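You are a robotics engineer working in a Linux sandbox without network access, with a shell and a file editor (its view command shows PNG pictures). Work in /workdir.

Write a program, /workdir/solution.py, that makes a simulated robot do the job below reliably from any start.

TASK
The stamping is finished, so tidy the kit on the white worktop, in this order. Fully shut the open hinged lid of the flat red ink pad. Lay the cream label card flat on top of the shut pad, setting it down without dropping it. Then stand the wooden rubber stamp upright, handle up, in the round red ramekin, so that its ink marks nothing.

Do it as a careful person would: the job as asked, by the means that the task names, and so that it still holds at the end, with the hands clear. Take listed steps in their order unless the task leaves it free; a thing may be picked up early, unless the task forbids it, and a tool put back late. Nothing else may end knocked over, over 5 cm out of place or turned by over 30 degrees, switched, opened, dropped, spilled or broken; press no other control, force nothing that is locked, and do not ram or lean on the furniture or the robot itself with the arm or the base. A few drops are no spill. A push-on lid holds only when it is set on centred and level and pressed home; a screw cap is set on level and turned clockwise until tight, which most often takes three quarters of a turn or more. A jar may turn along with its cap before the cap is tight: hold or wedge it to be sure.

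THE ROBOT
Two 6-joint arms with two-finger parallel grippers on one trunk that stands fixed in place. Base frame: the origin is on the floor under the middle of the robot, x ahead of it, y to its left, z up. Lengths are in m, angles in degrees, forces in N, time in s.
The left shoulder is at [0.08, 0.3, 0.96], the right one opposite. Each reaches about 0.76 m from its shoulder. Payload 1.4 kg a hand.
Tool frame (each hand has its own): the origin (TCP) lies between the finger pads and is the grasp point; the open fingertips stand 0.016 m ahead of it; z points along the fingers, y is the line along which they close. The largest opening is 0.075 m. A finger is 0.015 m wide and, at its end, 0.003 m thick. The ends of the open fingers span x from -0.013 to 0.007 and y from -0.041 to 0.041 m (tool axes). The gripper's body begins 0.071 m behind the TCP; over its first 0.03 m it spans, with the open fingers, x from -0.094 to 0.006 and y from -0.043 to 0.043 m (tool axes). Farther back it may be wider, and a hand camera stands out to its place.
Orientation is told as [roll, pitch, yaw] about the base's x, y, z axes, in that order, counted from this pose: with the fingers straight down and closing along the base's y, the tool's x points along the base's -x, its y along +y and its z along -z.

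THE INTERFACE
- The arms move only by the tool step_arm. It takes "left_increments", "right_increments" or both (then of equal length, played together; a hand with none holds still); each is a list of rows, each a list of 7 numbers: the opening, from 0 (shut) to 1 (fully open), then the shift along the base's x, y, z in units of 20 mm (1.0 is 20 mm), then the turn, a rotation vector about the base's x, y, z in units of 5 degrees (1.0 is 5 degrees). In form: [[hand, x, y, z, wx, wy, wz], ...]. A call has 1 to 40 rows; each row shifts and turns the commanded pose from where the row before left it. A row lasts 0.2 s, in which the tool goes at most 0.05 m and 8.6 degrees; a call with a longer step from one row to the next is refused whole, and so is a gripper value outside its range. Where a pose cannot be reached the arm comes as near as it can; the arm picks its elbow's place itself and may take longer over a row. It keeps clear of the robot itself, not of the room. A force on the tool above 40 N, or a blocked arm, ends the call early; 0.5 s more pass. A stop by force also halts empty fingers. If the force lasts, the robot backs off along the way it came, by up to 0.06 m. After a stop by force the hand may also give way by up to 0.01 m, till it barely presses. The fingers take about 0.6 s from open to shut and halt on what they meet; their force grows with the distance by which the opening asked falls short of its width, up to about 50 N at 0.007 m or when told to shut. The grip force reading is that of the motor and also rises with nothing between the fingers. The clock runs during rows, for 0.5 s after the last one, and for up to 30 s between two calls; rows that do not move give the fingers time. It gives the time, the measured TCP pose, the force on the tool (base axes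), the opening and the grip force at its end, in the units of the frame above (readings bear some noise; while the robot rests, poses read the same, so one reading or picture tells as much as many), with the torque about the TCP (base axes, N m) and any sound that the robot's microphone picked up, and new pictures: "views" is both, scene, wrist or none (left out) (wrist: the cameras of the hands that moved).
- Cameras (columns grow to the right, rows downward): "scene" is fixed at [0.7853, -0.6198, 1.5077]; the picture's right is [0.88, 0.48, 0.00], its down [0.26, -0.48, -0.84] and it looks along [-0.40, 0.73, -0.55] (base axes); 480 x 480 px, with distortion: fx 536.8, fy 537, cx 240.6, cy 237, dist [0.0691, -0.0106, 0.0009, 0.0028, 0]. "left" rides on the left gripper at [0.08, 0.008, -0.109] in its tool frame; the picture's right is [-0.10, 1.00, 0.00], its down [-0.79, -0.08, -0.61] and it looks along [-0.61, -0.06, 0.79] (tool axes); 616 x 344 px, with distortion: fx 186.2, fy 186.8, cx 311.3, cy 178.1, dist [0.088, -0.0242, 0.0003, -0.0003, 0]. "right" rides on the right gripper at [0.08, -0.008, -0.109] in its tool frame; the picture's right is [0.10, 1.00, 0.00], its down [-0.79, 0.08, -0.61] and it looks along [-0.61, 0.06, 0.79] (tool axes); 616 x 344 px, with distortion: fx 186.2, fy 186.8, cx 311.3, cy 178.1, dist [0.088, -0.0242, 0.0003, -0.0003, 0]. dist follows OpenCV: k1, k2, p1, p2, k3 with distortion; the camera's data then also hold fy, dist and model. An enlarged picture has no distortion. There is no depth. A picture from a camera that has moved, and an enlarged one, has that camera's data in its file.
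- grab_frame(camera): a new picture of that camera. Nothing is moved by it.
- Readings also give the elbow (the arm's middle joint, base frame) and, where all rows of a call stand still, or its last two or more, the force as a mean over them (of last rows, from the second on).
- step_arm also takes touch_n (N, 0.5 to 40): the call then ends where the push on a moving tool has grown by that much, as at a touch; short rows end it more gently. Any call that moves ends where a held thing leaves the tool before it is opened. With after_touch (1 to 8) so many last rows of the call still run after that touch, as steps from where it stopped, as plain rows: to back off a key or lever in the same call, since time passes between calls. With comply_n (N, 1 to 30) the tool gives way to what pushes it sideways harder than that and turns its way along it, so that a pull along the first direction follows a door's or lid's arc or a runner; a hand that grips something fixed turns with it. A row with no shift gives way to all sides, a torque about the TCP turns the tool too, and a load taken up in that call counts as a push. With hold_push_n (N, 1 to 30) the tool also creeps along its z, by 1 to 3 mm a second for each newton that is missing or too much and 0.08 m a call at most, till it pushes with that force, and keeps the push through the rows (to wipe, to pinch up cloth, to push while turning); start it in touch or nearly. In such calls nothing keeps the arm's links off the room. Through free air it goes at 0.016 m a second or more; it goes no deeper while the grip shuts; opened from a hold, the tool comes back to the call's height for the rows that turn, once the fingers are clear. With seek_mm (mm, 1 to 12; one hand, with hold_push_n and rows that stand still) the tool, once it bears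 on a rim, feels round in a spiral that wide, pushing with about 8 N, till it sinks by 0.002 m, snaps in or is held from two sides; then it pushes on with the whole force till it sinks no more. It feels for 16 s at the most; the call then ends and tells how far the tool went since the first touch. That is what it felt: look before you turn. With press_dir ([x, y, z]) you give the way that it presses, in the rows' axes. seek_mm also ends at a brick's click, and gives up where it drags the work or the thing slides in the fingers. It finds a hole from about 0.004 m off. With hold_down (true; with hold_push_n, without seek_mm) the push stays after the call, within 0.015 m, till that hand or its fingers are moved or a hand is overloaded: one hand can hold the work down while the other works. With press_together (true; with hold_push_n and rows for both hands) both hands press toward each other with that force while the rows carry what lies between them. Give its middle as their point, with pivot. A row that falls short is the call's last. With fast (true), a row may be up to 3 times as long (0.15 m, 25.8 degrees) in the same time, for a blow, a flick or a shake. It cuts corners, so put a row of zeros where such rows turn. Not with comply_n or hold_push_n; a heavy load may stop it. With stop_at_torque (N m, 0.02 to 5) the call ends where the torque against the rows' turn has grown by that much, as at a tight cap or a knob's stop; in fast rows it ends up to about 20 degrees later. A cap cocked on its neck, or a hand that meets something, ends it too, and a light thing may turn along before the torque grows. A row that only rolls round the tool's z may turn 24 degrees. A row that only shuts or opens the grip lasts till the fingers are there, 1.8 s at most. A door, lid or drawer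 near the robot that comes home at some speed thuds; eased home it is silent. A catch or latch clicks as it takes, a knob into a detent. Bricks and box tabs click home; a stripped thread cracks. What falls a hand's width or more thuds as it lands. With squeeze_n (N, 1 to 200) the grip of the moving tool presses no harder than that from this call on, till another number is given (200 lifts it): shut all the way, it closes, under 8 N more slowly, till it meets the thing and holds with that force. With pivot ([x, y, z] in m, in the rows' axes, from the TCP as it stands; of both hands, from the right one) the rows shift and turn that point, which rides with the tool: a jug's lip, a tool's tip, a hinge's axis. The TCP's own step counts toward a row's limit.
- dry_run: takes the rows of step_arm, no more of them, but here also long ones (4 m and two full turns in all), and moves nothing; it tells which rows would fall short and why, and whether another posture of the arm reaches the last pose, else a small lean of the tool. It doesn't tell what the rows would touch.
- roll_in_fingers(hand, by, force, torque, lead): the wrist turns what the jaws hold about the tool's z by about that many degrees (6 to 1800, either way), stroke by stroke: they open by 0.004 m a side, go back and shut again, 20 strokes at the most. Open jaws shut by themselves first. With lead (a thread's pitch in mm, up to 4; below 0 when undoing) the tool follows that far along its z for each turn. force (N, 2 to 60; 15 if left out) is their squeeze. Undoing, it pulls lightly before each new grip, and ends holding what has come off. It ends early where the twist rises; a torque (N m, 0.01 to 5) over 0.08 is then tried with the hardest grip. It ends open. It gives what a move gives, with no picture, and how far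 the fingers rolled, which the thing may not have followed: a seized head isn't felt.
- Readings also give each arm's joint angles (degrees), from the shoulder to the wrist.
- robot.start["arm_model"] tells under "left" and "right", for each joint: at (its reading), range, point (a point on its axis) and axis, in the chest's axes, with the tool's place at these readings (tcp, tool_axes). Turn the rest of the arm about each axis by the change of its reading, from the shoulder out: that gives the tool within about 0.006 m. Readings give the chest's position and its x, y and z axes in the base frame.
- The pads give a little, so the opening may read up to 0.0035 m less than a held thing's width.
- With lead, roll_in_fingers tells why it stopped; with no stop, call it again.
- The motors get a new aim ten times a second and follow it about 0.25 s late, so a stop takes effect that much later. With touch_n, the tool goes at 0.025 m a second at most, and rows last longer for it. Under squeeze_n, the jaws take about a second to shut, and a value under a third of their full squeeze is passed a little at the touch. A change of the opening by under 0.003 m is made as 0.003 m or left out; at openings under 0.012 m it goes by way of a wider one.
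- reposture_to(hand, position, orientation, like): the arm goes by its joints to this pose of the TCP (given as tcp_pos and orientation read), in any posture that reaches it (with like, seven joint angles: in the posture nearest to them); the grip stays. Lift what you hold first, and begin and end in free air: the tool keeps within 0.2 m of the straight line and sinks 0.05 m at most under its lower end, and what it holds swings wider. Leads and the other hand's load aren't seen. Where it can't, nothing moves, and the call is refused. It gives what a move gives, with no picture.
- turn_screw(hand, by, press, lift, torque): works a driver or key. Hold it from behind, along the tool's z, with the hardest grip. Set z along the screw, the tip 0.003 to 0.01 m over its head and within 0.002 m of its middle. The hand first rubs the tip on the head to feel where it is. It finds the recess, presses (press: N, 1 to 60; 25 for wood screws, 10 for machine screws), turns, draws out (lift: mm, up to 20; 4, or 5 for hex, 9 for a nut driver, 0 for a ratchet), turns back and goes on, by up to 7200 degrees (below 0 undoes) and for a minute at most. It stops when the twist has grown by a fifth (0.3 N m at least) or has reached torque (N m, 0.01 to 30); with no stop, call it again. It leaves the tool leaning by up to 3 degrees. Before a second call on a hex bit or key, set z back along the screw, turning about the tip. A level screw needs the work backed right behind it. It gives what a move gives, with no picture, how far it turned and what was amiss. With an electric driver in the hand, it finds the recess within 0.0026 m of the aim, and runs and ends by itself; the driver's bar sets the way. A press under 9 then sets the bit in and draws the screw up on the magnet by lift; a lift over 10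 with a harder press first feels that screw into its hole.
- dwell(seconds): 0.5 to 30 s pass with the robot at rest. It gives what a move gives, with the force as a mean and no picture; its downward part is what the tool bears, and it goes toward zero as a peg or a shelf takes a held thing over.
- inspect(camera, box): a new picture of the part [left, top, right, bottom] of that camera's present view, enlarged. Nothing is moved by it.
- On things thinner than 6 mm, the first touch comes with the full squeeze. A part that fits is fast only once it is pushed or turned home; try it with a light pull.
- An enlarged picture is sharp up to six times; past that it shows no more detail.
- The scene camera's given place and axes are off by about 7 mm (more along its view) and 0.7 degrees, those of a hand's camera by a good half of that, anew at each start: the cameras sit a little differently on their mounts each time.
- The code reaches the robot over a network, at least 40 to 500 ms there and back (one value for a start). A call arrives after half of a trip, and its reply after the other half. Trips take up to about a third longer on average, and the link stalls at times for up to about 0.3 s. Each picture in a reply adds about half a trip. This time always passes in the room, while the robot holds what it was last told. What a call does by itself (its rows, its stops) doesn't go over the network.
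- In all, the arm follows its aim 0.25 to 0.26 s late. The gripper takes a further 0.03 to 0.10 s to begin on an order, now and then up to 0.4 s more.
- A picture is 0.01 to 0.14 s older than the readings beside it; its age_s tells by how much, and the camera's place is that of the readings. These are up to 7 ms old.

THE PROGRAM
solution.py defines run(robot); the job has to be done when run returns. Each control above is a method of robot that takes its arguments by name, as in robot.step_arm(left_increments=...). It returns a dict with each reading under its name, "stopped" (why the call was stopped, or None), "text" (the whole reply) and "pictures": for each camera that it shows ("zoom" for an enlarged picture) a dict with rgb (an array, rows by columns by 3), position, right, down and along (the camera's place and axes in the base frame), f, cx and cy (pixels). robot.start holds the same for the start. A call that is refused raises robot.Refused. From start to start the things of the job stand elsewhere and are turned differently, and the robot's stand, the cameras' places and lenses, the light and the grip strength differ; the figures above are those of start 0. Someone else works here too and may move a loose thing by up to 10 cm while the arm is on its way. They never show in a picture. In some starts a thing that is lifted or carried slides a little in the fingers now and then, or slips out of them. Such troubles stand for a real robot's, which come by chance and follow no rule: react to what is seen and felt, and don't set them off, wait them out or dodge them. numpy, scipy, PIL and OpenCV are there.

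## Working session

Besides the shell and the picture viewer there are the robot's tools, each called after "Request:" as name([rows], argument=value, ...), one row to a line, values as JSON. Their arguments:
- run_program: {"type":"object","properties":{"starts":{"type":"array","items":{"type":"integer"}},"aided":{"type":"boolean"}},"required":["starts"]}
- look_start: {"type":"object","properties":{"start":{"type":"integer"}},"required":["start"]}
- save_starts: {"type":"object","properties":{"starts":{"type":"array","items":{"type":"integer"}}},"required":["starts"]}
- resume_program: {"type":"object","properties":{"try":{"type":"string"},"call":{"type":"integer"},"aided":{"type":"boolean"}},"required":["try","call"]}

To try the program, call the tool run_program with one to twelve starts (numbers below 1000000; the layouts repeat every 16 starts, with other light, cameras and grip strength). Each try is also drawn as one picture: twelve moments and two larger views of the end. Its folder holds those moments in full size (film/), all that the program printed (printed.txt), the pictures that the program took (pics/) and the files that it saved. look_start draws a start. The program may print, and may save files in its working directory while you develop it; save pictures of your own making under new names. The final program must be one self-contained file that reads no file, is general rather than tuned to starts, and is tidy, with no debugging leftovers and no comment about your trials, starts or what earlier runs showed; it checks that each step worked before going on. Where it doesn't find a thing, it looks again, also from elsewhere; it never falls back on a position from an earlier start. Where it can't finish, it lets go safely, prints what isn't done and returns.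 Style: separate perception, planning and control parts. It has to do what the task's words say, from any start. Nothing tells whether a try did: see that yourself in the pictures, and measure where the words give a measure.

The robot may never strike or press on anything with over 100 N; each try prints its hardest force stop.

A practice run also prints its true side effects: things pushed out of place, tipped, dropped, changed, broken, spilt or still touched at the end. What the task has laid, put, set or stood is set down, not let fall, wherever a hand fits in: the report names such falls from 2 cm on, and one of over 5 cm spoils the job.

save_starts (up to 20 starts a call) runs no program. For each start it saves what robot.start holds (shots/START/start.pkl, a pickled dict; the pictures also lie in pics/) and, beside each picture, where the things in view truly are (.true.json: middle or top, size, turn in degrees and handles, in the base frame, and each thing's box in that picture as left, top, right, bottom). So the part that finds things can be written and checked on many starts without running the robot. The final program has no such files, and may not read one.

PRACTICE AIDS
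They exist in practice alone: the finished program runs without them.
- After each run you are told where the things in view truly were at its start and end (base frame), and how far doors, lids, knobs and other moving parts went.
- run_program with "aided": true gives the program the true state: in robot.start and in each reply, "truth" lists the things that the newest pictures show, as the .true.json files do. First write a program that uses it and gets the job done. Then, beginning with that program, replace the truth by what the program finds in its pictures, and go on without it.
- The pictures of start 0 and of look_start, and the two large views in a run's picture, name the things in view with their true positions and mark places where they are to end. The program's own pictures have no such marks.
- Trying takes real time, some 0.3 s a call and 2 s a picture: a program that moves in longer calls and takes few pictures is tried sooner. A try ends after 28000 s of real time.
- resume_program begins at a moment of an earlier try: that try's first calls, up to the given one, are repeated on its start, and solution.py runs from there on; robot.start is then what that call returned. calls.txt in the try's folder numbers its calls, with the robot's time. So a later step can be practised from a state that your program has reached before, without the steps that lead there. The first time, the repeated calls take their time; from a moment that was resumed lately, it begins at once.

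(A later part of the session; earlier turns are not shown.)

```bash
cd /workdir; cat src/30_planning.py src/40_control.py
```

```text
# ======================================================================================
# Planning: room and reach
# ======================================================================================

class Failed(Exception):
    """A step of the job cannot be done."""


class Interrupted(Exception):
    """A move was stopped before its end."""


@dataclass
class Solid:
    """An obstacle: a box, with its upright edges rounded outward by a radius."""
    pose: np.ndarray
    low: tuple
    high: tuple
    radius: float = 0.0

    def distance(self, points):
        local = apply(inverse(self.pose), points)
        beyond = np.maximum(np.subtract(self.low, local), local - self.high)
        flat = (np.linalg.norm(np.maximum(beyond[:, :2], 0), axis=1)
                + np.minimum(beyond[:, :2].max(1), 0) - self.radius)
        sides = np.c_[flat, beyond[:, 2]]
        return np.linalg.norm(np.maximum(sides, 0), axis=1) + np.minimum(sides.max(1), 0)


# Along a finger: z, its least x and its thickness.
FINGER_SECTIONS = [(0.0167, -0.006, 0.003), (0.010, -0.011, 0.004), (0.003, -0.016, 0.005), (-0.007, -0.024, 0.008),
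                   (-0.021, -0.037, 0.015), (-0.033, -0.055, 0.024), (-0.042, -0.082, 0.029), (-0.056, -0.095, 0.028),
                   (-0.072, -0.095, 0.025)]
# The gripper's body, its motor and the camera on its bracket: x, y, z and radius.
HAND_BALLS = np.array(
    [(x, y, z, 0.008) for x in (-0.086, -0.058, -0.03, -0.002) for y in (-0.035, 0, 0.035) for z in (-0.079, -0.095)]
    + [(-0.044, 0, z, 0.036) for z in (-0.125, -0.15)]
    + [(x, 0, -0.123, 0.01) for x in (0.005, 0.03, 0.055)] + [(0.085, 0, -0.12, 0.019)])
# For each load: the opening that holds it and the clearance that it is carried with.
CARRYING = {"card": (0.001, 0.012), "stamp": (0.03, 0.02)}


@lru_cache
def hand_balls(opening, tips):
    fingers = [(x, sense * (opening / 2 + y), z, 0) for z, least, thickness in FINGER_SECTIONS if tips or z < 0
               for x in np.linspace(least, 0.006, 3 - int(least / 0.03)) for y in (0, thickness) for sense in (-1, 1)]
    return np.vstack([fingers, HAND_BALLS])


FINGERTIPS = hand_balls(0, True)[hand_balls(0, True)[:, 2] > -0.01, :3]
BULK = {"card": np.array([(x, y, 0) for x in np.linspace(-1, 1, 5) for y in (-1, 0, 1)]) * [*CARD_HALF, 0],
        "stamp": np.vstack([box((*-STAMP_HALF, 0), (*STAMP_HALF, 0.017)), lathe((KNOB_RADIUS, 0.066), count=8)])}


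def between(a, b, share):
    """The pose that lies this share of the straight way from a to b."""
    turn = rotation_vector(b[:3, :3] @ a[:3, :3].T)
    return frame(rotation(turn * share) @ a[:3, :3], a[:3, 3] + share * (b[:3, 3] - a[:3, 3]))


def tip_at(point, axes):
    """The tool's pose with the fingertips at a point."""
    return frame(axes, point - axes @ TIP)


def touching(point, axes):
    """The tool's pose with the lowest part of the shut fingertips at a point."""
    tips = FINGERTIPS @ axes.T
    lowest = tips[:, 2].min()
    return frame(axes, point - (*tips[tips[:, 2] < lowest + 0.001, :2].mean(0), lowest))


def lid_solid(belief):
    return Solid(belief.pose("pad") @ lid_frame(belief.angle("pad")),
                 (-PAD_HALF[0], -LID_LENGTH, 0), (PAD_HALF[0], 0, LID_THICKNESS))


class Space:
    """What an arm can reach and how much room it has there."""

    def __init__(self, belief, side, ignored=()):
        self.belief, self.side, self.arm = belief, side, belief.arms[side]
        self.solids = [solid for name in ("edge", "pad", "lid", "ramekin", "stamp", "other hand")
                       if name not in ignored for solid in self.solids_of(name)]

    def solids_of(self, name):
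        belief = self.belief
        if name == "other hand":
            return [Solid(WATCH_POSES[SIDES[self.side == "left"]], (-0.05, 0, -0.22), (0.06, 0, 0.02), 0.05)]
        if name == "edge":
            edge = belief.pose("edge") if "edge" in belief.things else standing((0.32, 0, 0), 0)
            return [Solid(edge, (0, -2, -1), (2, 2, 0)), Solid(edge, (FREE_DEPTH, -2, 0), (2, 2, 0.035))]
        thing = "pad" if name == "lid" else name
        if thing not in belief.things or belief.holder(thing):
            return []
        pose = belief.pose(thing)
        if name == "pad":
            return [Solid(pose, (*-PAD_HALF, 0), (*PAD_HALF, 0.014))]
        if name == "lid":
            return [lid_solid(belief)]
        if name == "ramekin":
            return [Solid(pose, (0, 0, 0), (0, 0, RAMEKIN_HEIGHT), RAMEKIN_RADIUS)]
        return [Solid(pose, (*-STAMP_HALF, 0), (*STAMP_HALF, 0.02)),
                Solid(pose, (0, 0, 0), (0, 0, KNOB_HEIGHT + KNOB_RADIUS), KNOB_RADIUS)]

    def distance(self, points):
        return np.min([solid.distance(points) for solid in self.solids], axis=0)

    def joints(self, pose):
        return self.arm.joints(self.belief.reading_for(self.side, pose))

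    def room(self, pose, joints, opening, tips=True):
        """Clearance as a share of what is wanted: little at the fingertips, more farther up."""
        balls = hand_balls(opening, tips)
        _, _, elbow, knuckle, wrist, _ = self.arm.chain(joints)[1] - UP * NOMINAL_WORKTOP
        points = np.vstack([apply(pose, balls[:, :3]), wrist, np.linspace(knuckle, elbow, 4)])
        radii = np.r_[balls[:, 3], np.full(5, 0.042)]
        wanted = np.r_[np.clip(0.2 * (TIP[2] - balls[:, 2]), 0.008, 0.025), np.full(5, 0.03)]
        return ((self.distance(points) - radii) / wanted).min()

    def ease(self, poses, opening, tips=True):
        """Up to 2 for poses with plenty of reach and room; far below 0 where either is lacking."""
        reach, room = 1.0, 1.0
        for pose in poses:
            joints = self.joints(pose)
            reach = min(reach, (self.arm.margin(joints) - 3) / 20)
            if reach < 0:
                return -np.inf
            room = min(room, self.room(pose, joints, opening, tips))
            if room < 0.25:
                return -np.inf
        return reach + room

    def way(self, goal, opening):
        """Joint waypoints that take the empty hand to a pose, lifting it as far as the way needs."""
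        start, end = self.arm.joints(self.belief.readings[self.side]), self.joints(goal)

        def room(waypoints):
            steps = [a + (b - a) * share for a, b in zip([start, *waypoints], waypoints)
                     for share in np.linspace(0, 1, int(abs(b - a).max() / 2.5) + 2)[1:]]
            return min(self.room(self.belief.hand(self.side, self.arm.pose(q)), q, opening) for q in steps)

        wanted, best = min(1.5, 0.9 * room([start]), 0.9 * self.room(goal, end, opening)), (-np.inf, None)
        for lift in (0, 6, 12, 20, 30):
            raised = np.array([0, -lift, 0, 0, 0, 0])
            waypoints = [start + raised, end + raised, end] if lift else [end]
            best = max(best, (room(waypoints), waypoints), key=lambda way: way[0])
            if best[0] >= wanted:
                break
        return best[1]

    def way_with(self, load, grip, start, goal):
        """The lowest poses above start and goal between which a held thing can be carried, or None."""
        bulk, (opening, clearance) = apply(grip, BULK[load]), CARRYING[load]
        for height in np.arange(0.031, 0.125, 0.0125):
            ends = [shifted(pose, UP * (height - apply(pose, bulk)[:, 2].min())) for pose in (start, goal)]
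            way = [between(*ends, share) for share in np.linspace(0, 1, 11)]
            if (self.distance(np.vstack([apply(pose, bulk) for pose in way])).min() > clearance
                    and self.ease(way, opening) > 0.6):
                return ends
        return None


# ======================================================================================
# Planning: the moves of the job
# ======================================================================================

HOVER = 0.05
DRAG_REACH = 0.61
PINCH_LEAN, PINCH_OPENING = 70, 0.071
LAY_LEANS = (55, 62, 70)
CARD_INSIDE = 0.008
CARD_LEEWAY = np.array([0.02, 0.022])

# Poses from which a hand looks over the worktop: side, place, azimuth, lean, roll.
WATCH_POSES = {"left": frame(tool_axes(-8, 45), (0.31, 0.31, 0.27)),
               "right": frame(tool_axes(30, 47), (0.30, -0.20, 0.27))}
LOOKOUTS = [(side, frame(tool_axes(*posture), place)) for side, place, posture in [
    ("left", (0.34, 0.27, 0.21), (-10, 33, 0)),
    ("left", (0.46, 0.14, 0.19), (-25, 45, -85)),
    ("left", (0.47, 0.26, 0.19), (-5, 45, 70)),
    ("right", (0.33, -0.04, 0.19), (45, 38, 0)),
    ("right", (0.43, 0.02, 0.18), (42, 52, 70)),
    ("left", (0.52, 0.20, 0.17), (-15, 50, 0)),
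]]


@dataclass
class Posture:
    side: str
    axes: np.ndarray


def postures(belief, place, leans, rolls=(0,), swings=(0, -25, 25, -50, 50)):
    """Ways to point either hand at a place, each with how far it departs from the plainest."""
    for side, lean, roll, swing in product(SIDES, leans, rolls, swings):
        azimuth = bearing(place - belief.arms[side].foot) + swing
        yield Posture(side, tool_axes(azimuth, lean, roll)), abs(swing) / 150 + abs(roll) / 300 + abs(lean - leans[0]) / 60


def best_of(rated, what):
    score, choice = max(rated, key=lambda pair: pair[0], default=(-np.inf, None))
    if score == -np.inf:
        raise Failed(f"no hand has the reach and the room to {what}")
    return choice


def spaces(belief, ignored=()):
    return {side: Space(belief, side, ignored) for side in SIDES}


# ---- the lid

def lid_sweep(belief, axes):
    """Poses that bring the fingertips over the open lid, down behind it and then along its arc."""
    pad, angle, lid = belief.pose("pad"), belief.angle("pad"), lid_solid(belief)

    def behind(turn, inward, gap):
        return tip_at(apply(pad @ lid_frame(turn), (0, inward - LID_LENGTH, LID_THICKNESS + gap)), axes)

    for gap in np.arange(0.012, 0.05, 0.003):
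        ready = behind(angle, 0.012, gap)
        if lid.distance(apply(ready, hand_balls(0, True)[:, :3])).min() > 0.009:
            break
    arc = [behind(turn, 0.014, 0.002) for turn in np.linspace(angle, min(30, angle - 10), 6)]
    return [shifted(ready, UP * 0.04 - axes[:, 2] * 0.035), shifted(ready, UP * 0.022), ready, *arc]


def plan_lid_sweep(belief):
    whole, lidless = spaces(belief), spaces(belief, ("lid",))

    def rate(posture):
        poses = lid_sweep(belief, posture.axes)
        return min(whole[posture.side].ease(poses[:3], 0), lidless[posture.side].ease(poses[4::2], 0))

    return best_of(((rate(posture) - cost, posture)
                    for posture, cost in postures(belief, belief.place("pad"), (45, 35, 55, 65), (0, -60, 60))),
                   "push the lid")


def lid_catch(belief):
    """Where to press the lid home: near its free edge, above the tray."""
    return apply(belief.pose("pad") @ lid_frame(belief.angle("pad")), (0, 0.018 - LID_LENGTH, LID_THICKNESS))


def touches(belief, points, leans, rolls):
    """Rated postures in which the shut fingertips come down on the first point and slide through the others."""
    space = spaces(belief)
    for posture, cost in postures(belief, np.mean(points, axis=0), leans, rolls):
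        poses = [touching(point, posture.axes) for point in points]
        poses += [shifted(pose, UP * HOVER) for pose in (poses[0], poses[-1])]
        yield space[posture.side].ease(poses, 0, tips=False) - cost, posture


def plan_lid_press(belief):
    return best_of(touches(belief, [lid_catch(belief)], (40, 30, 50, 60), (0, -60, 60)), "press the lid")


# ---- the card on the worktop

def card_inside_edge(belief):
    """How far the card's middle lies within the worktop's front edge, and how far it juts out."""
    card = inverse(belief.pose("edge")) @ belief.pose("card")
    return card[0, 3], -apply(card, BULK["card"])[:, 0].min()


def card_can_be_pinched(belief):
    inside, overhang = card_inside_edge(belief)
    return inside < CARD_INSIDE + 0.003 + max(0, (overhang + inside - 0.033) / 2)


def card_touch(belief):
    """Where to press on the card: past its middle, so that the worktop bears the finger to the end, if in reach."""
    spot = belief.place("card") + AHEAD * 0.012 + UP * 0.001
    distance = min(np.linalg.norm((spot - arm.foot)[:2]) for arm in belief.arms.values())
    return spot - AHEAD * np.clip(distance - DRAG_REACH, 0, 0.028)


def card_drag(belief):
    """As much of the card's route as the fingertips can cover before they creep off it."""
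    route, left = [np.zeros(3)], 0.09 + 4 * (card_touch(belief) - belief.place("card"))[0]
    for goal in card_route(belief):
        leg = np.linalg.norm(goal - route[-1])
        if left > 0.005:
            route.append(route[-1] + (goal - route[-1]) * min(1, left / max(leg, 1e-6)))
        left -= leg
    return route[1:]


def plan_card_drag(belief):
    """The hand is not rolled, so that the ends of both pads bear on the card."""
    spots = [card_touch(belief) + shift for shift in (0, *card_drag(belief))]
    return best_of(touches(belief, spots, (40, 35, 30, 44, 47, 50), (0,)), "slide the card")


def card_route(belief):
    """Shifts, from where it lies, that slide the card to the front edge past the other things."""
    card, edge = belief.pose("card"), belief.pose("edge")
    outward = (CARD_INSIDE - card_inside_edge(belief)[0]) * edge[:3, 0]
    space, corners = Space(belief, "left", ("edge", "other hand")), apply(card, BULK["card"])
    cloth = SEARCH_AREA[belief.pink_votes >= 2][::3]

    def clearance(shift):
        to_cloth = np.linalg.norm(corners[:, None] + shift - cloth, axis=2).min(initial=1) - 0.018
        return min(space.distance(corners + shift).min(), to_cloth, 0.02)

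    def rate(route):
        gaps = [clearance(a + (b - a) * share) for a, b in zip([0 * outward, *route], route)
                for share in np.linspace(0, 1, 9)[1:]]
        length = np.linalg.norm(np.diff([0 * outward, *route], axis=0), axis=1).sum()
        return min(gaps) + np.mean(gaps) - 0.1 * length

    routes = [[outward]]
    for aside in np.outer([0.015, 0.03, 0.05, 0.075, 0.1, 0.13], [-1, 1]).ravel():
        routes += [[outward + aside * edge[:3, 1]], [aside * edge[:3, 1], outward + aside * edge[:3, 1]]]
    return max(routes if np.linalg.norm(outward) > 0.015 else routes[:1], key=rate)


def level(axes):
    """The level direction in which the fingers point."""
    return heading(bearing(axes[:, 2]))


def card_pinch(belief, axes):
    """The tool's pose to pinch the card's overhang, the card's pose in the shut fingers and its depth in them.

    The fingers slope, so the rising lower one lifts the card's near end while its far end stays down.
    """
    card, edge, forward = belief.pose("card"), belief.pose("edge"), level(axes)
    inside, slope = card_inside_edge(belief)[0], np.radians(90 - PINCH_LEAN)
    near = (CARD_HALF / np.maximum(abs(forward @ card[:3, :2]), 1e-6)).min()
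    far = (BULK["card"] @ card[:3, :3].T @ forward).max()
    skew = forward @ edge[:3, 0]
    depth = min(0.02, near - 0.012, near - (inside + 0.0045 + 0.006 * np.sqrt(1 - skew**2)) / skew)
< truncated lines 335-343 >
... as the things there allow."""
    space = Space(belief, "left", ("edge", "other hand"))
    free = space.distance(apply(belief.pose("card"), BULK["card"])).min()
    return shifted(pinch, level(pinch[:3, :3]) * np.clip(free - 0.01, 0, 0.03))


def plan_card_pinch(belief):
    """A posture to pinch the card in, such that the same hand can carry it to the pad and lay it well."""
    space, rated = spaces(belief), []
    for side, roll, azimuth in product(SIDES, (-90, 90), (0, -15, 15, -30, 30, -40, 40)):
        axes = tool_axes(azimuth, PINCH_LEAN, roll)
        pinch, grip, depth = card_pinch(belief, axes)
        taking = space[side].ease([pinch, shifted(pinch, -level(axes) * 0.03)], PINCH_OPENING, tips=False)
        if depth > 0.009 and taking > 0:
            putting = best_put(space[side], "card", grip, pinch)[0]
            merit = min(taking, 1.4) + putting + min(depth / 0.018, 1) - abs(azimuth) / 100
            rated.append((merit, Posture(side, axes)))
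    return best_of(rated, "carry the card to the pad")


# ---- the card on the pad

def card_lay(axes, grip, place):
    """Poses that lay the held card with its middle on a place, and the opening at the second.

    At the first the card's far end touches down. At the second the lower fingertip, and the card's
    near end with it, has sunk to just above the surface.
    """
    held = frame(axes) @ grip
    corners = apply(held, BULK["card"])
    foot, flatten = corners[corners[:, 2].argmin()], righting(held)
    origin = place - foot - flatten @ (held[:3, 3] - foot)
    sunk = origin + foot + flatten @ (axes @ TIP - foot) + UP * 0.007 - level(axes) * 0.003
    downward = -axes[:, 1] * np.sign(axes[2, 1])
    opening = min(0.06, 2 * (sunk - origin - axes @ TIP) @ downward)
    return frame(axes, origin), tip_at(sunk - downward * opening / 2, axes), opening


def lid_top(belief):
    return belief.place("pad") + UP * PAD_HEIGHT


def card_release(belief, sunk, opening):
    """Poses that draw the lower finger from under the card, past the pad's rim, down and away."""
    back, pad = -level(sunk[:3, :3]), Solid(belief.pose("pad"), (*-PAD_HALF, -1), (*PAD_HALF, 1))
    tips = apply(sunk, hand_balls(opening, True)[:, :3])
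    tips = tips[tips[:, 2] < PAD_HEIGHT + 0.015]
    way = next(way for way in np.arange(0.016, 0.2, 0.002) if pad.distance(tips + back * way).min() > 0.003)
    dipped = shifted(sunk, back * (way + 0.004) - UP * 0.014)
    return [shifted(sunk, back * way), dipped, shifted(dipped, back * 0.015),
            shifted(dipped, back * 0.02 + UP * HOVER)]


def card_puts(space, grip, start):
    """Axes to lay the held card with, rated by reach, room, steepness and how it lines up with the pad."""
    belief = space.belief
    roll = max((-90, 90), key=lambda roll: tool_axes(0, PINCH_LEAN, roll)[2, 1] * start[2, 1])
    for lean, askew in product(LAY_LEANS, (0, -6, 6, -12, 12, -20, 20, -30, 30, -45, 45, -65, 65, 90)):
        held = frame(tool_axes(0, lean, roll)) @ grip
        aligned = yaw_of(belief.pose("pad")) - yaw_of(frame(righting(held)) @ held)
        lay, sunk, opening = card_lay(tool_axes(wrapped(aligned + askew, 180), lean, roll), grip, lid_top(belief))
        ease = space.ease([lay], 0, tips=False)
        if ease > 0:
            ease = min(ease, space.ease([sunk, *card_release(belief, sunk, opening)[1:]], opening, tips=False))
            yield min(ease, 1.7) - abs(askew) / 40 - (lean - LAY_LEANS[0]) / 30, lay


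def card_off_centre(belief):
    """Where the card's middle lies along and across the lid, or None if it does not lie on it."""
    offset = apply(inverse(belief.pose("pad")), belief.place("card"))
    on_lid = offset[2] > 0.8 * PAD_HEIGHT and (abs(offset[:2]) < PAD_HALF).all()
    return offset[:2] if on_lid and not belief.holder("card") else None


def card_nudge(belief, axes):
    """Poses between which the shut fingertips push the card's jutting edge back over the lid."""
    pad, offset = belief.pose("pad"), card_off_centre(belief)
    axis = np.argmax(abs(offset) - CARD_LEEWAY)
    outward = pad[:3, axis] * np.sign(offset[axis])
    extent = (BULK["card"] @ belief.pose("card")[:3, :3].T @ outward).max()
    near = (CARD_HALF / np.maximum(abs(outward @ belief.pose("card")[:3, :2]), 1e-6)).min()
    pose = touching(belief.place("card") - UP * 0.008, axes)
    tips = apply(pose, FINGERTIPS)
    front = ((tips[tips[:, 2] < PAD_HEIGHT + 0.002] - pad[:3, 3]) @ outward).min()
    ends = abs(offset[axis]) + extent + 0.008, max(PAD_HALF[axis] + 0.001, near)
    return [shifted(pose, outward * (end - front)) for end in ends]


def plan_card_nudge(belief):
    space = spaces(belief)

    def rate(posture):
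        start, end = card_nudge(belief, posture.axes)
        return space[posture.side].ease([shifted(start, UP * HOVER), start, end], 0, tips=False)

    return best_of(((rate(posture) - cost, posture)
                    for posture, cost in postures(belief, belief.place("card"), (40, 30, 50, 60), (0, -60, 60))),
                   "push the card to the middle of the pad")


# ---- the stamp

def stamp_grasp(belief, axes):
    """The tool's pose with the knob between the pads, a little high so that it has room to sag."""
    knob = apply(belief.pose("stamp"), UP * KNOB_HEIGHT)
    return frame(axes, knob - UP * 0.004 * (knob[2] > 0.04))


def stamp_set(axes, grip, place):
    """The tool's pose, turned as little as need be from the axes, with the held stamp standing on a place."""
    axes = righting(frame(axes) @ grip) @ axes
    return frame(axes, place - axes @ grip[:3, 3])


def ramekin_floor(belief):
    return belief.place("ramekin") + UP * RAMEKIN_FLOOR


def stamp_puts(space, grip, start):
    """Poses to stand the held stamp in the ramekin with, rated by reach and room."""
    floor = ramekin_floor(space.belief)
    axes = stamp_set(start[:3, :3], grip, floor)[:3, :3]
    for swing in (0, -25, 25, -50, 50):
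        turn = bearing(floor - space.arm.foot) + swing - bearing(axes[:, 2])
        down = stamp_set(rotation(UP * turn) @ axes, grip, floor)
        yield space.ease([down, stamp_released(down)], 0.05, tips=False) - abs(swing) / 150, down


def stamp_released(pose):
    return shifted(pose, UP * 0.015 - pose[:3, 2] * 0.06)


def plan_stamp_grasp(belief):
    space, rated = spaces(belief, ("stamp",)), []
    for posture, cost in postures(belief, belief.place("stamp"), (45, 35, 55, 62)):
        grasp = stamp_grasp(belief, posture.axes)
        taking = space[posture.side].ease([grasp, shifted(grasp, -grasp[:3, 2] * 0.06)], FULL_OPENING)
        if taking > 0:
            putting = best_put(space[posture.side], "stamp", inverse(grasp) @ belief.pose("stamp"), grasp)[0]
            rated.append((min(taking, putting) - cost, posture))
    return best_of(rated, "move the stamp into the ramekin")


# ---- carrying

def best_put(space, load, grip, start):
    """The rating of the best pose to put a held thing down with, that pose and the way to it."""
    puts = (card_puts if load == "card" else stamp_puts)(space, grip, start)
    for rating, goal in sorted(puts, key=lambda put: -put[0])[:6]:
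        way = space.way_with(load, grip, start, goal) if rating > -np.inf else None
        if way:
            return rating, goal, way
    return -np.inf, None, None


# ======================================================================================
# Control
# ======================================================================================

JOINT_STIFFNESS = np.array([80, 80, 80, 10, 10, 10])  # N m per radian
USUAL_LAG = np.array([0.2, 0.55, 0.5, 0.4, 0.3, 0.3])  # degrees that a moving joint trails its command
LARGEST_LAG = 2.2


class Arm:
    """Moves one soft arm: it leads each joint by the lag that it has shown and by the load that it is to bear."""

    def __init__(self, robot, belief, side):
        self.robot, self.belief, self.side, self.model = robot, belief, side, belief.arms[side]
        self.opening, self.width, self.clicked = FULL_OPENING, FULL_OPENING, False
        self.lag = np.array([-USUAL_LAG, USUAL_LAG])
        self.start_afresh()

    @property
    def pose(self):
        return self.belief.hand(self.side)

    @property
    def tip(self):
        return apply(self.pose, TIP)

    @property
    def aimed(self):
        return self.belief.hand(self.side, self.model.pose(self.target))

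    def start_afresh(self):
        """Take the present reading for the robot's command, which is unknown after a stop."""
        self.command, self.target, self.lead = self.belief.readings[self.side], self._read_joints(), np.zeros(6)

    def _read_joints(self):
        return self.model.joints(self.belief.readings[self.side])

    def _joints_for(self, pose):
        return self.model.joints(self.belief.reading_for(self.side, pose))

    def _aim(self, joints, push=0.0):
        """The joint command that brings the arm to these angles with the tips pushing down so hard."""
        self.lead = np.clip(self.lead + 2 * (joints - self.target), *self.lag)
        self.target = joints
        tool, points, ways = self.model.chain(joints)
        torques = (np.cross(apply(tool, TIP) - points, -UP * push) * ways).sum(1)
        aim = joints + self.lead + np.degrees(torques / JOINT_STIFFNESS)
        return np.clip(aim, self.model.low - (0, 0, 6, 0, 0, 0) + 1, self.model.high - 1)

    def _play(self, aims, openings=None, **options):
        """Send joint commands as rows, split where a step would be too long."""
        rows = []
        for aim, opening in zip(aims, [self.opening] * len(aims) if openings is None else openings):
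            goal = self.model.pose(aim)
            shift = goal[:3, 3] - self.command[:3, 3]
            turn = rotation_vector(goal[:3, :3] @ self.command[:3, :3].T)
            count = int(max(np.linalg.norm(shift) / 0.04, np.linalg.norm(turn) / 8)) + 1
            rows += [np.r_[opening / FULL_OPENING, shift / count / 0.02, turn / count / 5].tolist()] * count
            self.command, self.opening = goal, opening
        for first in range(0, len(rows), 40):
            reply = self.robot.step_arm(**{self.side + "_increments": rows[first:first + 40]}, **options)
            for side in SIDES:
                self.belief.moved_to(side, read_pose(reply, side))
            self.width = reply[self.side + "_grip_width"]
            self.clicked |= "click" in str(reply.get("heard"))
            if reply["stopped"] or any("out of reach" in key for key in reply):
                self.start_afresh()
                raise Interrupted(reply["stopped"] or "the arm fell short")

    def _play_free(self, targets):
        """Move through free air and learn how far each joint trails in the direction that it last went."""
        before, aims = self._read_joints(), [self._aim(joints) for joints in targets]
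        self._play(aims + aims[-1:])
        now = self._read_joints()
        trail = np.clip(aims[-1] - now, -LARGEST_LAG, LARGEST_LAG)
        went = np.array([before - now, now - before]) > 0.15
        self.lag += 0.6 * (trail - self.lag) * (went & np.isclose(self.lead, self.lag))
        self.lag = np.array([np.min([*self.lag, trail], axis=0), np.max([*self.lag, trail], axis=0)])

    def _line(self, start, goal, step):
        distance, turn = gap_between(start, goal)
        count = int(max(distance / step, turn / min(7, 400 * step))) + 1
        return [self._joints_for(between(start, goal, k / count)) for k in range(1, count + 1)]

    def _lines(self, poses, step):
        return [joints for ends in zip([self.aimed, *poses], poses) for joints in self._line(*ends, step)]

    def travel(self, goal, opening):
        """Take the empty hand to a pose through free air; the fingers shut before the way or open after it."""
        if opening < self.opening:
            self.grip(opening)
        targets = [self.target]
        for waypoint in Space(self.belief, self.side).way(goal, self.opening):
            distance, turn = gap_between(self.model.pose(targets[-1]), self.model.pose(waypoint))
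            count = int(max(distance / 0.03, turn / 7, abs(waypoint - targets[-1]).max() / 6)) + 1
            targets += list(np.linspace(targets[-1], waypoint, count + 1)[1:])
        self._play_free(targets[1:])
        if opening > self.opening:
            self.grip(opening)

    def glide(self, *poses, step=0.015):
        """Move through poses on straight lines in free air, so far a row."""
        self._play_free(self._lines(poses, step))

    def brush(self, *poses, step=0.006):
        """Move through poses on straight lines where the hand may touch something."""
        aims = [self._aim(joints) for joints in self._lines(poses, step)]
        self._play(aims + aims[-1:])

    def settle(self, pose, step=0.015, tolerance=0.0015):
        """Move to a pose and lead the joints on till the readings agree with it."""
        self.glide(pose, step=step)
        for _ in range(5):
            distance, turn = gap_between(self.pose, pose)
            if distance < tolerance and turn < 0.8:
                break
            error = self.target - self._read_joints()
            self.lead = np.select([error < -0.06, error > 0.06], list(self.lag), self.lead)
            self._play_free([self.target])

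    def grip(self, opening, rows=1, toward=None, **options):
        """Open or shut the fingers over so many rows, moving toward a pose meanwhile if one is given."""
        start, shares = self.aimed, np.r_[np.linspace(0, 1, rows + 1)[1:], 1, 1]
        aims = [self._aim(self.target if toward is None else self._joints_for(between(start, toward, share)))
                for share in shares]
        self._play(aims, np.interp(shares, (0, 1), (min(self.opening, self.width), opening)), **options)

    def wait(self, seconds):
        self._play([self._aim(self.target)] * int(seconds * 5))

    def press(self, pose, force):
        """Bring the fingertips to a pose close by and push down there."""
        joints = self._joints_for(pose)
        self._play([self._aim(joints, force * share) for share in (0.4, 0.8, 1, 1)])

    def slide(self, shift, force, tolerance=0.0015):
        """Draw the pressing fingertips along a level shift; returns how far they went."""
        start, wanted = self.tip, shift
        for _ in range(6):
            aims = [self._aim(joints, force) for joints in self._lines([shifted(self.aimed, wanted)], 0.008)]
            self._play(aims + aims[-1:])
            wanted = (start + shift - self.tip) * (1, 1, 0)
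            if np.linalg.norm(wanted) < tolerance:
                break
            wanted *= min(0.8, 0.02 / np.linalg.norm(wanted))
        return (self.tip - start) * (1, 1, 0)

    def lift_off(self, height):
        """Take the load off without moving the fingertips, then raise them."""
        self.target, self.lead = self._read_joints(), np.zeros(6)
        self.glide(shifted(self.pose, UP * height), step=0.01)
```

```bash
cd /workdir; cat src/50_job.py; cat dev/build.sh dev/hook.py dev/x_drag.py
```

```text
# ======================================================================================
# The job
# ======================================================================================

ATTEMPTS = 4
PRESS_FORCES = (3, 6, 9, 12, 16, 20, 25, 30)
DRAG_FORCE = 5
STAMP_SQUEEZE = 30
LEAST_WIDTH = {"card": 0.0002, "stamp": 0.012}


class Job:
    def __init__(self, robot):
        self.eyes = Eyes(robot)
        self.belief = self.eyes.belief
        self.arms = {side: Arm(robot, self.belief, side) for side in SIDES}
        self.arm = self.arms["left"]
        self.taken_from, self.drag_force = None, DRAG_FORCE
        self.alarms, self.unseen = Counter(), set()

    @property
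    def idle_side(self):
        return SIDES[self.arm.side == "left"]

    @property
    def load(self):
        return next((name for name in BULK if self.belief.holder(name)), None)

    def use(self, side):
        """Hand the work to one arm; the other withdraws to where it watches."""
        if side != self.arm.side:
            self.withdraw()
            self.arm = self.arms[side]
        return self.arm

    def withdraw(self):
        self.arm.travel(WATCH_POSES[self.arm.side], FULL_OPENING)

    def stand_back(self):
        """Put down what is held and withdraw."""
        with suppress(Interrupted):
            if self.load:
                self.let_go()
            self.withdraw()

    def persist(self, step, done, tries, complaint):
        """Repeat a step till it has had its effect; get clear after a stop and look anew at a dead end."""
        dead_ends = 0
        for _ in range(tries):
            if done():
                return
            try:
                step()
            except Interrupted as reason:
                print(f"A move was stopped: {reason}")
                self.get_clear()
            except Failed as reason:
                dead_ends += 1
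                if dead_ends > 2:
                    raise
                print(f"Looking anew: {reason}")
                self.stand_back()
                self.survey()
        if not done():
            raise Failed(complaint)

    def get_clear(self):
        with suppress(Interrupted):
            self.arm.lift_off(0.02)
        self.arm.start_afresh()
        if self.load:
            self.still_holds()

    # ---- looking

    def survey(self):
        """Raise the hands and look until everything has been found."""
        for arm in self.arms.values():
            if arm.tip[2] < 0.08:
                arm.glide(shifted(arm.pose, (-0.025, 0, 0.09 - arm.tip[2])), step=0.03)
        for side, arm in self.arms.items():
            arm.travel(WATCH_POSES[side], FULL_OPENING)
            self.eyes.measure_fingers(side)
        everything = (*THINGS, "edge")
        for camera in ("scene", *SIDES):
            self.eyes.look(camera, everything)
        for count, (side, pose) in enumerate(LOOKOUTS, 1):
            self.use(side).travel(pose, FULL_OPENING)
            self.eyes.measure_fingers(side)
            self.eyes.look(side, everything)
            missing = [name for name in everything if not self.eyes.sure_of(name)]
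            if count >= 2 and not missing:
                return
        if not all(name in self.belief.things for name in missing):
            raise Failed("could not find: " + ", ".join(missing))

    def overview(self):
        """Refresh where everything stands, with the cameras that are not at work."""
        middle = np.mean([self.belief.place(name) for name in THINGS], axis=0)
        self.eyes.look("scene", doubted=THINGS)
        self.eyes.zoom(self.idle_side, middle, doubted=THINGS, half_width=0.2)

    def glance(self, *names, witnesses=1):
        """Look with the working hand, then with the other cameras till enough have seen each thing.

        Returns the things that none saw. A thing seen in its place is not sought by the next camera;
        one seen elsewhere takes a witness more.
        """
        place, seen = np.mean([self.belief.place(name) for name in names], axis=0), Counter()
        self.eyes.moved.clear()
        for camera in (self.arm.side, "scene", self.idle_side):
            seen.update(self.eyes.zoom(camera, place, [n for n in names if not seen[n] or n in self.eyes.moved]))
            if all(seen[name] >= max(1, witnesses + (name in self.eyes.moved)) for name in names):
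                break
        return [name for name in names if not seen[name]]

    def find(self, *names, witnesses=1):
        """Look at things until they are seen at rest, if need be from elsewhere and all over the worktop."""
        misses = 0
        for _ in range(len(LOOKOUTS) + ATTEMPTS):
            missing = self.glance(*names, witnesses=witnesses)
            if not missing:
                if not self.eyes.moved & set(names):
                    return
                self.arm.wait(1)
                witnesses = 0
                continue
            if misses == len(LOOKOUTS):
                break
            if misses:
                self.eyes.forget(missing)
            if self.load:
                self.arm.glide(shifted(self.arm.pose, UP * 0.02 - level(self.arm.pose[:3, :3]) * 0.01))
            else:
                side, pose = LOOKOUTS[misses]
                self.use(side).travel(pose, FULL_OPENING)
            self.eyes.look(self.arm.side, missing)
            misses += 1
        raise Failed("lost sight of the " + " and the ".join(names))

    def still_there(self, name, leeway=0.008):
        """A last look before touching a thing. One that no camera sees from here is doubted only once."""
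        before, alarms = self.belief.pose(name), self.alarms[name]
        if self.glance(name):
            self.unseen ^= {name}
            return name not in self.unseen
        gone = self.belief.has_left(name, before, leeway + 0.002 * alarms, 8 + alarms)
        self.alarms[name] += gone
        self.unseen.discard(name)
        return not gone

    def approach(self, names, plan, hover, opening):
        """Plan, take the hand to the plan's hover pose and look; gives no posture if things were elsewhere."""
        self.overview()
        posture = plan()
        goal = hover(posture.axes)
        self.use(posture.side).travel(goal, opening)
        before = [self.belief.pose(name) for name in names]
        self.find(*names)
        if any(self.belief.has_left(name, pose, 0.015, 10) for name, pose in zip(names, before)):
            return None
        if self.arm.side != posture.side or gap_between(self.arm.pose, goal)[0] > 0.025:
            self.use(posture.side).travel(goal, opening)
        return posture.axes

    # ---- carrying

    def take(self, name, grip=None):
        """Note that the fingers have shut on a thing, as it stood or in the given grip; tells whether they did."""
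        self.taken_from = self.belief.place(name) * (1, 1, 0)
        if grip is None:
            self.belief.hand_over(name, self.arm.side)
        else:
            self.belief.expect(name, self.arm.pose @ grip, holder=self.arm.side)
        return self.still_holds()

    def still_holds(self):
        """Tell by the fingers' width whether the load is there; if it is not, find where it lies."""
        name, arm = self.load, self.arm
        if arm.width > LEAST_WIDTH[name]:
            return True
        pose = self.belief.pose(name)
        print(f"The {name} is not in the fingers.")
        self.belief.expect(name, standing((*pose[:2, 3], 0), yaw_of(pose)))
        arm.grip(0.045, squeeze_n=200)
        arm.glide(shifted(arm.pose, -arm.pose[:3, 2] * 0.045), shifted(arm.pose, UP * 0.04 - arm.pose[:3, 2] * 0.06))
        self.find(name)
        return False

    def bring(self, target, start):
        """Carry the load to above its target and look; gives the pose to put it down with, unless things changed."""
        belief, name = self.belief, self.load
        _, goal, way = best_put(Space(belief, self.arm.side), name, belief.grip(name), start)
        if way is None:
            raise Failed(f"the hand has not the reach and the room to bring the {name} to the {target}")
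        self.arm.glide(way[0], step=0.008)
        self.arm.glide(way[1])
        if not self.still_holds():
            return None
        before = belief.pose(target)
        self.find(target)
        return None if belief.has_left(target, before, 0.015, 10) else goal

    def let_go(self):
        """Put the load back down where it was taken from."""
        belief, arm, name = self.belief, self.arm, self.load
        axes, grip = arm.pose[:3, :3], belief.grip(name)
        if name == "card":
            down, sunk, opening = card_lay(axes, grip, self.taken_from + AHEAD * 0.03)
        else:
            down = sunk = stamp_set(axes, grip, self.taken_from)
            opening = 0.055
        arm.glide(*Space(belief, arm.side).way_with(name, grip, arm.pose, down) or [arm.pose])
        arm.settle(down, step=0.006)
        belief.expect(name, belief.pose(name))
        arm.grip(opening, rows=8, toward=sunk, squeeze_n=200)
        away = shifted(sunk, -level(axes) * 0.04)
        arm.glide(away, shifted(away, UP * HOVER), step=0.008)

    # ---- step 1: the lid

    def pad_is_shut(self):
        return self.belief.things["pad"].angle == 0

    def shut_pad(self):
        self.persist(lambda: self.tip_lid() if self.belief.angle("pad") > 20 else self.press_lid(),
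                     self.pad_is_shut, 3 * ATTEMPTS, "the lid does not stay shut")

    def tip_lid(self):
        """Push the lid from behind until it falls."""
        belief = self.belief
        axes = self.approach(["pad"], lambda: plan_lid_sweep(belief), lambda axes: lid_sweep(belief, axes)[0], 0)
        if axes is None:
            return
        _, over, ready, *arc = lid_sweep(belief, axes)
        for pose in (over, ready):
            self.arm.glide(pose)
            if not self.still_there("pad"):
                break
        else:
            self.arm.brush(*arc, step=0.008)
            belief.expect("pad", belief.pose("pad"), 4)
        self.arm.glide(shifted(self.arm.aimed, UP * 0.035), step=0.035)
        self.find("pad")

    def press_lid(self):
        """Press the lid harder and harder until its catch clicks, and see that it is then down."""
        belief = self.belief
        axes = self.approach(["pad"], lambda: plan_lid_press(belief),
                             lambda axes: touching(lid_catch(belief) + UP * HOVER, axes), 0)
        if axes is None or belief.angle("pad") > 20:
            return
        arm, forces = self.arm, list(PRESS_FORCES)
        pose = touching(lid_catch(belief) - UP * 0.001, axes)
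        arm.settle(shifted(pose, UP * 0.006), tolerance=0.0025)
        if self.still_there("pad", 0.011):
            with suppress(Interrupted):
                while forces and not arm.clicked and arm.pose[2, 3] > pose[2, 3] - 0.013:
                    arm.press(pose, forces.pop(0))
        arm.lift_off(HOVER)
        belief.expect("pad", belief.pose("pad"), 1)
        self.find("pad")
        if arm.clicked and belief.angle("pad") < 5 or not forces and belief.angle("pad") < 1.8:
            belief.expect("pad", belief.pose("pad"), 0)
        arm.clicked = False

    # ---- step 2: the card

    def card_is_laid(self, leeway=CARD_LEEWAY):
        offset = card_off_centre(self.belief)
        return offset is not None and (abs(offset) < leeway).all()

    def lay_card(self):
        nudges = []

        def step():
            if self.load:
                self.put_card(self.arm.pose)
            elif card_off_centre(self.belief) is not None:
                nudges.append(self.nudge_card())
            elif card_can_be_pinched(self.belief):
                self.pinch_card()
            else:
                self.drag_card()

        self.persist(step, lambda: self.card_is_laid(CARD_LEEWAY + 0.003 * len(nudges)),
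                     6 * ATTEMPTS, "the card does not come to lie on the pad")

    def drag_card(self):
        """Slide the card under the shut fingertips toward the worktop's edge."""
        belief = self.belief
        axes = self.approach(["card"], lambda: plan_card_drag(belief),
                             lambda axes: touching(card_touch(belief) + UP * HOVER, axes), 0)
        if axes is None:
            return
        arm, start, route, gone = self.arm, belief.place("card"), card_drag(belief), np.zeros(3)
        arm.settle(touching(card_touch(belief) + UP * 0.005, axes), tolerance=0.0025)
        arm.press(touching(card_touch(belief), axes), self.drag_force)
        for shift in route if self.still_there("card") else []:
            gone += arm.slide(shift - gone, self.drag_force)
        arm.lift_off(HOVER)
        belief.expect("card", shifted(belief.pose("card"), 0.9 * gone))
        self.find("card")
        if np.linalg.norm(belief.place("card") - start) < 0.6 * np.linalg.norm(gone) - 0.003:
            self.drag_force = min(self.drag_force + 2, 2 * DRAG_FORCE)

    def pinch_card(self):
        """Take the card by its overhang."""
        belief = self.belief
        axes = self.approach(
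            ["card"], lambda: plan_card_pinch(belief),
            lambda axes: shifted(card_pinch(belief, axes)[0], UP * 0.07 - level(axes) * 0.03), PINCH_OPENING)
        if axes is None or not card_can_be_pinched(belief):
            return
        pinch, grip, _ = card_pinch(belief, axes)
        drawn_in = card_drawn_in(belief, pinch)
        self.arm.glide(shifted(pinch, -level(axes) * 0.025))
        self.arm.settle(shifted(pinch, -level(axes) * 0.008), step=0.008, tolerance=0.0025)
        self.arm.settle(pinch, step=0.004)
        self.arm.grip(0, rows=8)
        if self.take("card", grip):
            self.put_card(drawn_in)

    def put_card(self, start):
        """Set the card's far end on the lid, lower its near end on the opening finger and draw that away."""
        belief, arm = self.belief, self.arm
        goal = self.bring("pad", start)
        if goal is None:
            return
        belief.unsettle("card")
        for camera in ("scene", self.idle_side):
            self.eyes.zoom(camera, belief.place("card"), ["card"], half_width=0.1)
        lay, sunk, opening = card_lay(goal[:3, :3], belief.grip("card"), lid_top(belief))
        arm.settle(shifted(lay, UP * 0.006), step=0.008, tolerance=0.002)
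        if not (self.still_holds() and self.still_there("pad")):
            return
        arm.settle(shifted(lay, -UP * 0.001), step=0.003, tolerance=0.002)
        card = frame(righting(belief.pose("card"))) @ belief.pose("card")
        belief.expect("card", standing(lid_top(belief), yaw_of(card)))
        arm.grip(opening, rows=10, toward=sunk)
        arm.brush(*card_release(belief, sunk, opening), step=0.005)
        self.find("card", "pad", witnesses=2)

    def nudge_card(self):
        """Push a card that juts out over the lid's rim back onto it."""
        belief = self.belief
        axes = self.approach(["card", "pad"], lambda: plan_card_nudge(belief),
                             lambda axes: shifted(card_nudge(belief, axes)[0], UP * HOVER), 0)
        if axes is None or card_off_centre(belief) is None or self.card_is_laid():
            return
        start, end = card_nudge(belief, axes)
        self.arm.settle(start, step=0.01)
        self.arm.brush(end, step=0.003)
        self.arm.glide(start, shifted(start, UP * HOVER), step=0.01)
        belief.expect("card", shifted(belief.pose("card"), 0.6 * (end - start)[:3, 3]))
        self.find("card", "pad", witnesses=2)

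    # ---- step 3: the stamp

    def stamp_is_home(self):
        stamp = self.belief.pose("stamp")
        offset = stamp[:3, 3] - ramekin_floor(self.belief)
        return not self.load and np.linalg.norm(offset) < 0.016 and tilt_of(stamp) < 10

    def stand_stamp(self):
        self.persist(lambda: self.put_stamp() if self.load else self.grasp_stamp(),
                     self.stamp_is_home, 4 * ATTEMPTS, "the stamp does not come to stand in the ramekin")

    def grasp_stamp(self):
        """Take the stamp by its knob."""
        belief = self.belief

        def short_of(axes, distance):
            return shifted(stamp_grasp(belief, axes), -axes[:, 2] * distance)

        axes = self.approach(["stamp"], lambda: plan_stamp_grasp(belief),
                             lambda axes: short_of(axes, 0.065), FULL_OPENING)
        if axes is None:
            return
        self.arm.settle(short_of(axes, 0.012), step=0.01, tolerance=0.003)
        if not self.still_there("stamp"):
            self.arm.glide(short_of(axes, 0.065))
            return
        self.arm.settle(short_of(axes, 0), step=0.006)
        self.arm.grip(0.04)
        self.arm.grip(0, rows=4, squeeze_n=STAMP_SQUEEZE)
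        self.take("stamp")

    def put_stamp(self):
        """Centre the stamp by sight just above the ramekin's rim, lower it straight by stages and let go."""
        belief, arm = self.belief, self.arm
        goal = self.bring("ramekin", arm.pose)
        if goal is None:
            return

        def above(height):
            return frame(goal[:3, :3], ramekin_floor(belief) + UP * height - goal[:3, :3] @ belief.grip("stamp")[:3, 3])

        def in_line(leeway, witnesses=1):
            if not self.still_holds():
                return False
            self.glance("stamp", "ramekin", witnesses=witnesses)
            offset = belief.place("stamp") - belief.place("ramekin")
            return np.linalg.norm(offset[:2]) < leeway and tilt_of(belief.pose("stamp")) < 7

        arm.settle(above(0.056), step=0.008, tolerance=0.003)
        if not in_line(0.012, witnesses=3):
            return
        for height, leeway in ((0.046, 0.004), (0.028, 0.007), (0.008, 0.009)):
            arm.settle(above(height), step=0.006, tolerance=0.002)
            if not in_line(leeway):
                return
        arm.brush(shifted(arm.aimed, -UP * 0.01), step=0.003)
        belief.expect("stamp", standing((*belief.place("stamp")[:2], RAMEKIN_FLOOR), yaw_of(belief.pose("stamp"))))
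        arm.grip(0.055, rows=4, squeeze_n=200)
        arm.glide(stamp_released(arm.pose), step=0.01)
        self.find("stamp", "ramekin", witnesses=3)

    # ---- the end

    def review(self):
        """Withdraw and look at the result; redo what has not held."""
        for _ in range(ATTEMPTS):
            self.withdraw()
            self.overview()
            self.find("pad", "card")
            self.find("stamp", "ramekin")
            if self.card_is_laid(CARD_LEEWAY + 0.006) and self.stamp_is_home():
                return self.withdraw()
            self.lay_card()
            self.stand_stamp()
        raise Failed("the things do not stay where they were put")


def run(robot):
    job = Job(robot)
    steps = [("find the things", job.survey), ("shut the ink pad", job.shut_pad),
             ("lay the card on the pad", job.lay_card), ("stand the stamp in the ramekin", job.stand_stamp),
             ("see that it all holds", job.review)]
    for done, (_, step) in enumerate(steps):
        try:
            step()
        except Exception as reason:
            print(f"Not done: {'; '.join(words for words, _ in steps[done:])} ({reason}).")
            return job.stand_back()
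    print("Done: the pad is shut, the card lies on it and the stamp stands in the ramekin.")
#!/bin/bash
# build.sh [extra files...]  -> solution.py
cd /workdir; cat src/*.py "$@" > solution.py; cat src/*.py > dev/prog.py; python3 -c "import ast;ast.parse(open('/workdir/solution.py').read())"


# ---- dev hook (never part of the final program)
import pickle, sys, time, traceback
_LOG=[]; _T={}; _N={'pad':'ink pad','ramekin':'ramekin','stamp':'rubber stamp','card':'label card'}
def _log(*a):
    with open('log.txt','a') as f: print(*a,file=f)
def _keep(*e):
    with open('log.pkl','ab') as f: pickle.dump(e,f)
class _Proxy:
    def __init__(s,r): s._r=r; s.start=r.start; s.Refused=r.Refused; s.n=0; s.t=0; _keep('start',{},r.start)
    def __getattr__(s,k):
        def call(**kw):
            rep=getattr(s._r,k)(**kw); s.n+=1; s.t=rep.get('time_s',s.t); _keep(k,kw,rep)
            for t in rep.get('truth',[]): _T[t['name']]=t
            if rep.get('heard') or rep.get('stopped'): _log('      !!',s.n,rep.get('heard'),rep.get('stopped'))
            return rep
        return call
def _truth():
    o=''
    for n,m in _N.items():
        if m in _T: t=_T[m]; o+=f" {n[:2]}({t['centre'][0]*1000:.0f},{t['centre'][1]*1000:.0f},{(t['foot_top_z'][0] if n!='card' else t['centre'][2]-.0005)*1000-910:.0f},y{t['yaw']:.0f},t{t['tilt']:.0f})"
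    if 'ink pad lid' in _T: o+=f" lid{_T['ink pad lid']['now']}"
    return o
def _est(b):
    o=''
    for n in THINGS:
        if n in b.things:
            p=b.pose(n); o+=f" {n[:2]}({p[0,3]*1000:.0f},{p[1,3]*1000:.0f},{p[2,3]*1000:.0f},y{yaw_of(p):.0f},t{tilt_of(p):.0f})"
    if 'pad' in b.things: o+=f" lid{b.angle('pad'):.1f}"
    if 'edge' in b.things: o+=f" e{b.place('edge')[0]*1000:.0f}"
    return o
def _wrap(cls,name,post):
    f=getattr(cls,name)
    def g(self,*a,**k):
        r=f(self,*a,**k); post(self,r,a,k); return r
    setattr(cls,name,g)
_u=View._undistorted
def _und(self,p):
    r=_u(self,p); self.rgb=r[0].clip(0,255).astype(np.uint8); return r
View._undistorted=_und
_study=Eyes.study
def _studied(self,view,sought=(),doubted=()):
    b=self.belief; _keep('before',{'camera':view.camera,'sought':tuple(sought),'doubted':tuple(doubted),'fingers':set(self.fingers_seen)},dict(state=b.state,cov=b.covariance,slots=b.slots,things={n:vars(t) for n,t in b.things.items()},readings=b.readings))
    seen=_study(self,view,sought,doubted); im=view.rgb[...,::-1].copy(); cam=b.camera(view.camera,view.given)
    for n in (*THINGS,'edge'):
        if n in b.things:
            l=SHAPES[n].outline(view,inverse(cam)@b.pose(n),b.angle(n))
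            for u in l.pixels[view.shows(l.pixels)]: cv2.circle(im,(int(u[0]*16),int(u[1]*16)),10,(0,200,0) if n in seen else (255,0,0),-1,cv2.LINE_AA,4)
    cv2.imwrite(f'v{_P.n:03d}.jpg',im)
    _log(f"  v{_P.n:03d} {view.camera[:2]} saw {''.join(n[0] if n in seen else '-' for n in (*THINGS,'edge'))} want {''.join(n[0] for n in sought)} moved {''.join(n[0] for n in self.moved)} E{_est(b)}")
    return seen
Eyes.study=_studied
def _moved(name):
    def post(self,r,a,k):
        e=untwist(inverse(self.aimed)@self.pose); e=self.pose[:3,:3]@e[3:]
        _log(f"  {_P.n:4d} {_P.t:5.0f}s {self.side[0]} {name} tip{(self.tip*1000).round().astype(int).tolist()} err{e.round(1).tolist()} w{self.width*1000:.1f} T{_truth()}")
    return post
for _m in ('travel','glide','brush','settle','grip','press','slide'): _wrap(Arm,_m,_moved(_m))
def _announce(name):
    f=getattr(Job,name)
    def g(self,*a,**k):
        _log('==',name,_P.n); _P.marks.append(f'{name.split(chr(95))[0]}{_P.n}'); return f(self,*a,**k)
    setattr(Job,name,g)
for _m in [m for m in vars(Job) if m.split('_')[0] in('tip','press','drag','pinch','put','nudge','grasp','review','let','turn','get')]: _announce(_m)
_sb=Job.stand_back
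def _sbk(self):
    if sys.exc_info()[0]: _log(traceback.format_exc()[-700:])
    _sb(self)
Job.stand_back=_sbk
_run=run
def run(robot):
    global _P
    _P=_Proxy(robot); _P.marks=[]; t=time.time()
    try: _run(_P)
    except Exception: _log(traceback.format_exc()); print(traceback.format_exc()[-600:])
    print(' '.join(_P.marks),f'calls {_P.n} sim {_P.t:.0f}s real {time.time()-t:.0f}s')

def run(robot):
    global _P
    _P=_Proxy(robot); _P.marks=[]; job=Job(_P); job.survey(); b=job.belief; sign=-1
    for lean,roll,force in [(40,0,3.5),(50,60,3.5),(50,-60,3.5),(50,30,3.5),(50,-30,3.5),(55,90,3.5),(55,-90,3.5),(50,60,6),(50,-60,6),(45,0,3.5),(30,0,3.5),(30,60,3.5),(40,0,6),(40,0,2)]:
        sp=spaces(b); spot=b.place('card')+UP*.001; best=(-np.inf,None)
        for p,c in postures(b,spot,(lean,),(roll,)):
            ps=[touching(spot+s,p.axes) for s in (0*UP,AHEAD*sign*.05,UP*HOVER)]
            e=sp[p.side].ease(ps,0,tips=False)-c
            if e>best[0]: best=(e,p)
        if best[1] is None: print(lean,roll,'no posture'); continue
        p=best[1]; arm=job.use(p.side)
        try:
            arm.travel(touching(spot+UP*HOVER,p.axes),0); job.find('card'); spot=b.place('card')+UP*.001
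            arm.settle(touching(spot+UP*.005,p.axes),tolerance=.0025); arm.press(touching(spot,p.axes),force)
            c0=np.array(_T['label card']['centre']); z=arm.tip[2]; gone=arm.slide(AHEAD*sign*.05,force); c1=np.array(_T['label card']['centre'])
            print(f"{p.side[0]} lean{lean} roll{roll} F{force} dir{sign} finger {gone[0]*1000:.0f} card {(c1-c0)[0]*1000:.0f} z{z*1000:.0f}")
            arm.lift_off(HOVER); b.expect('card',shifted(b.pose('card'),c1-c0)); job.find('card')
        except Exception as e: print(lean,roll,repr(e)[:80]); job.get_clear()
        sign=-1 if b.place('card')[0]>.53 else 1
```

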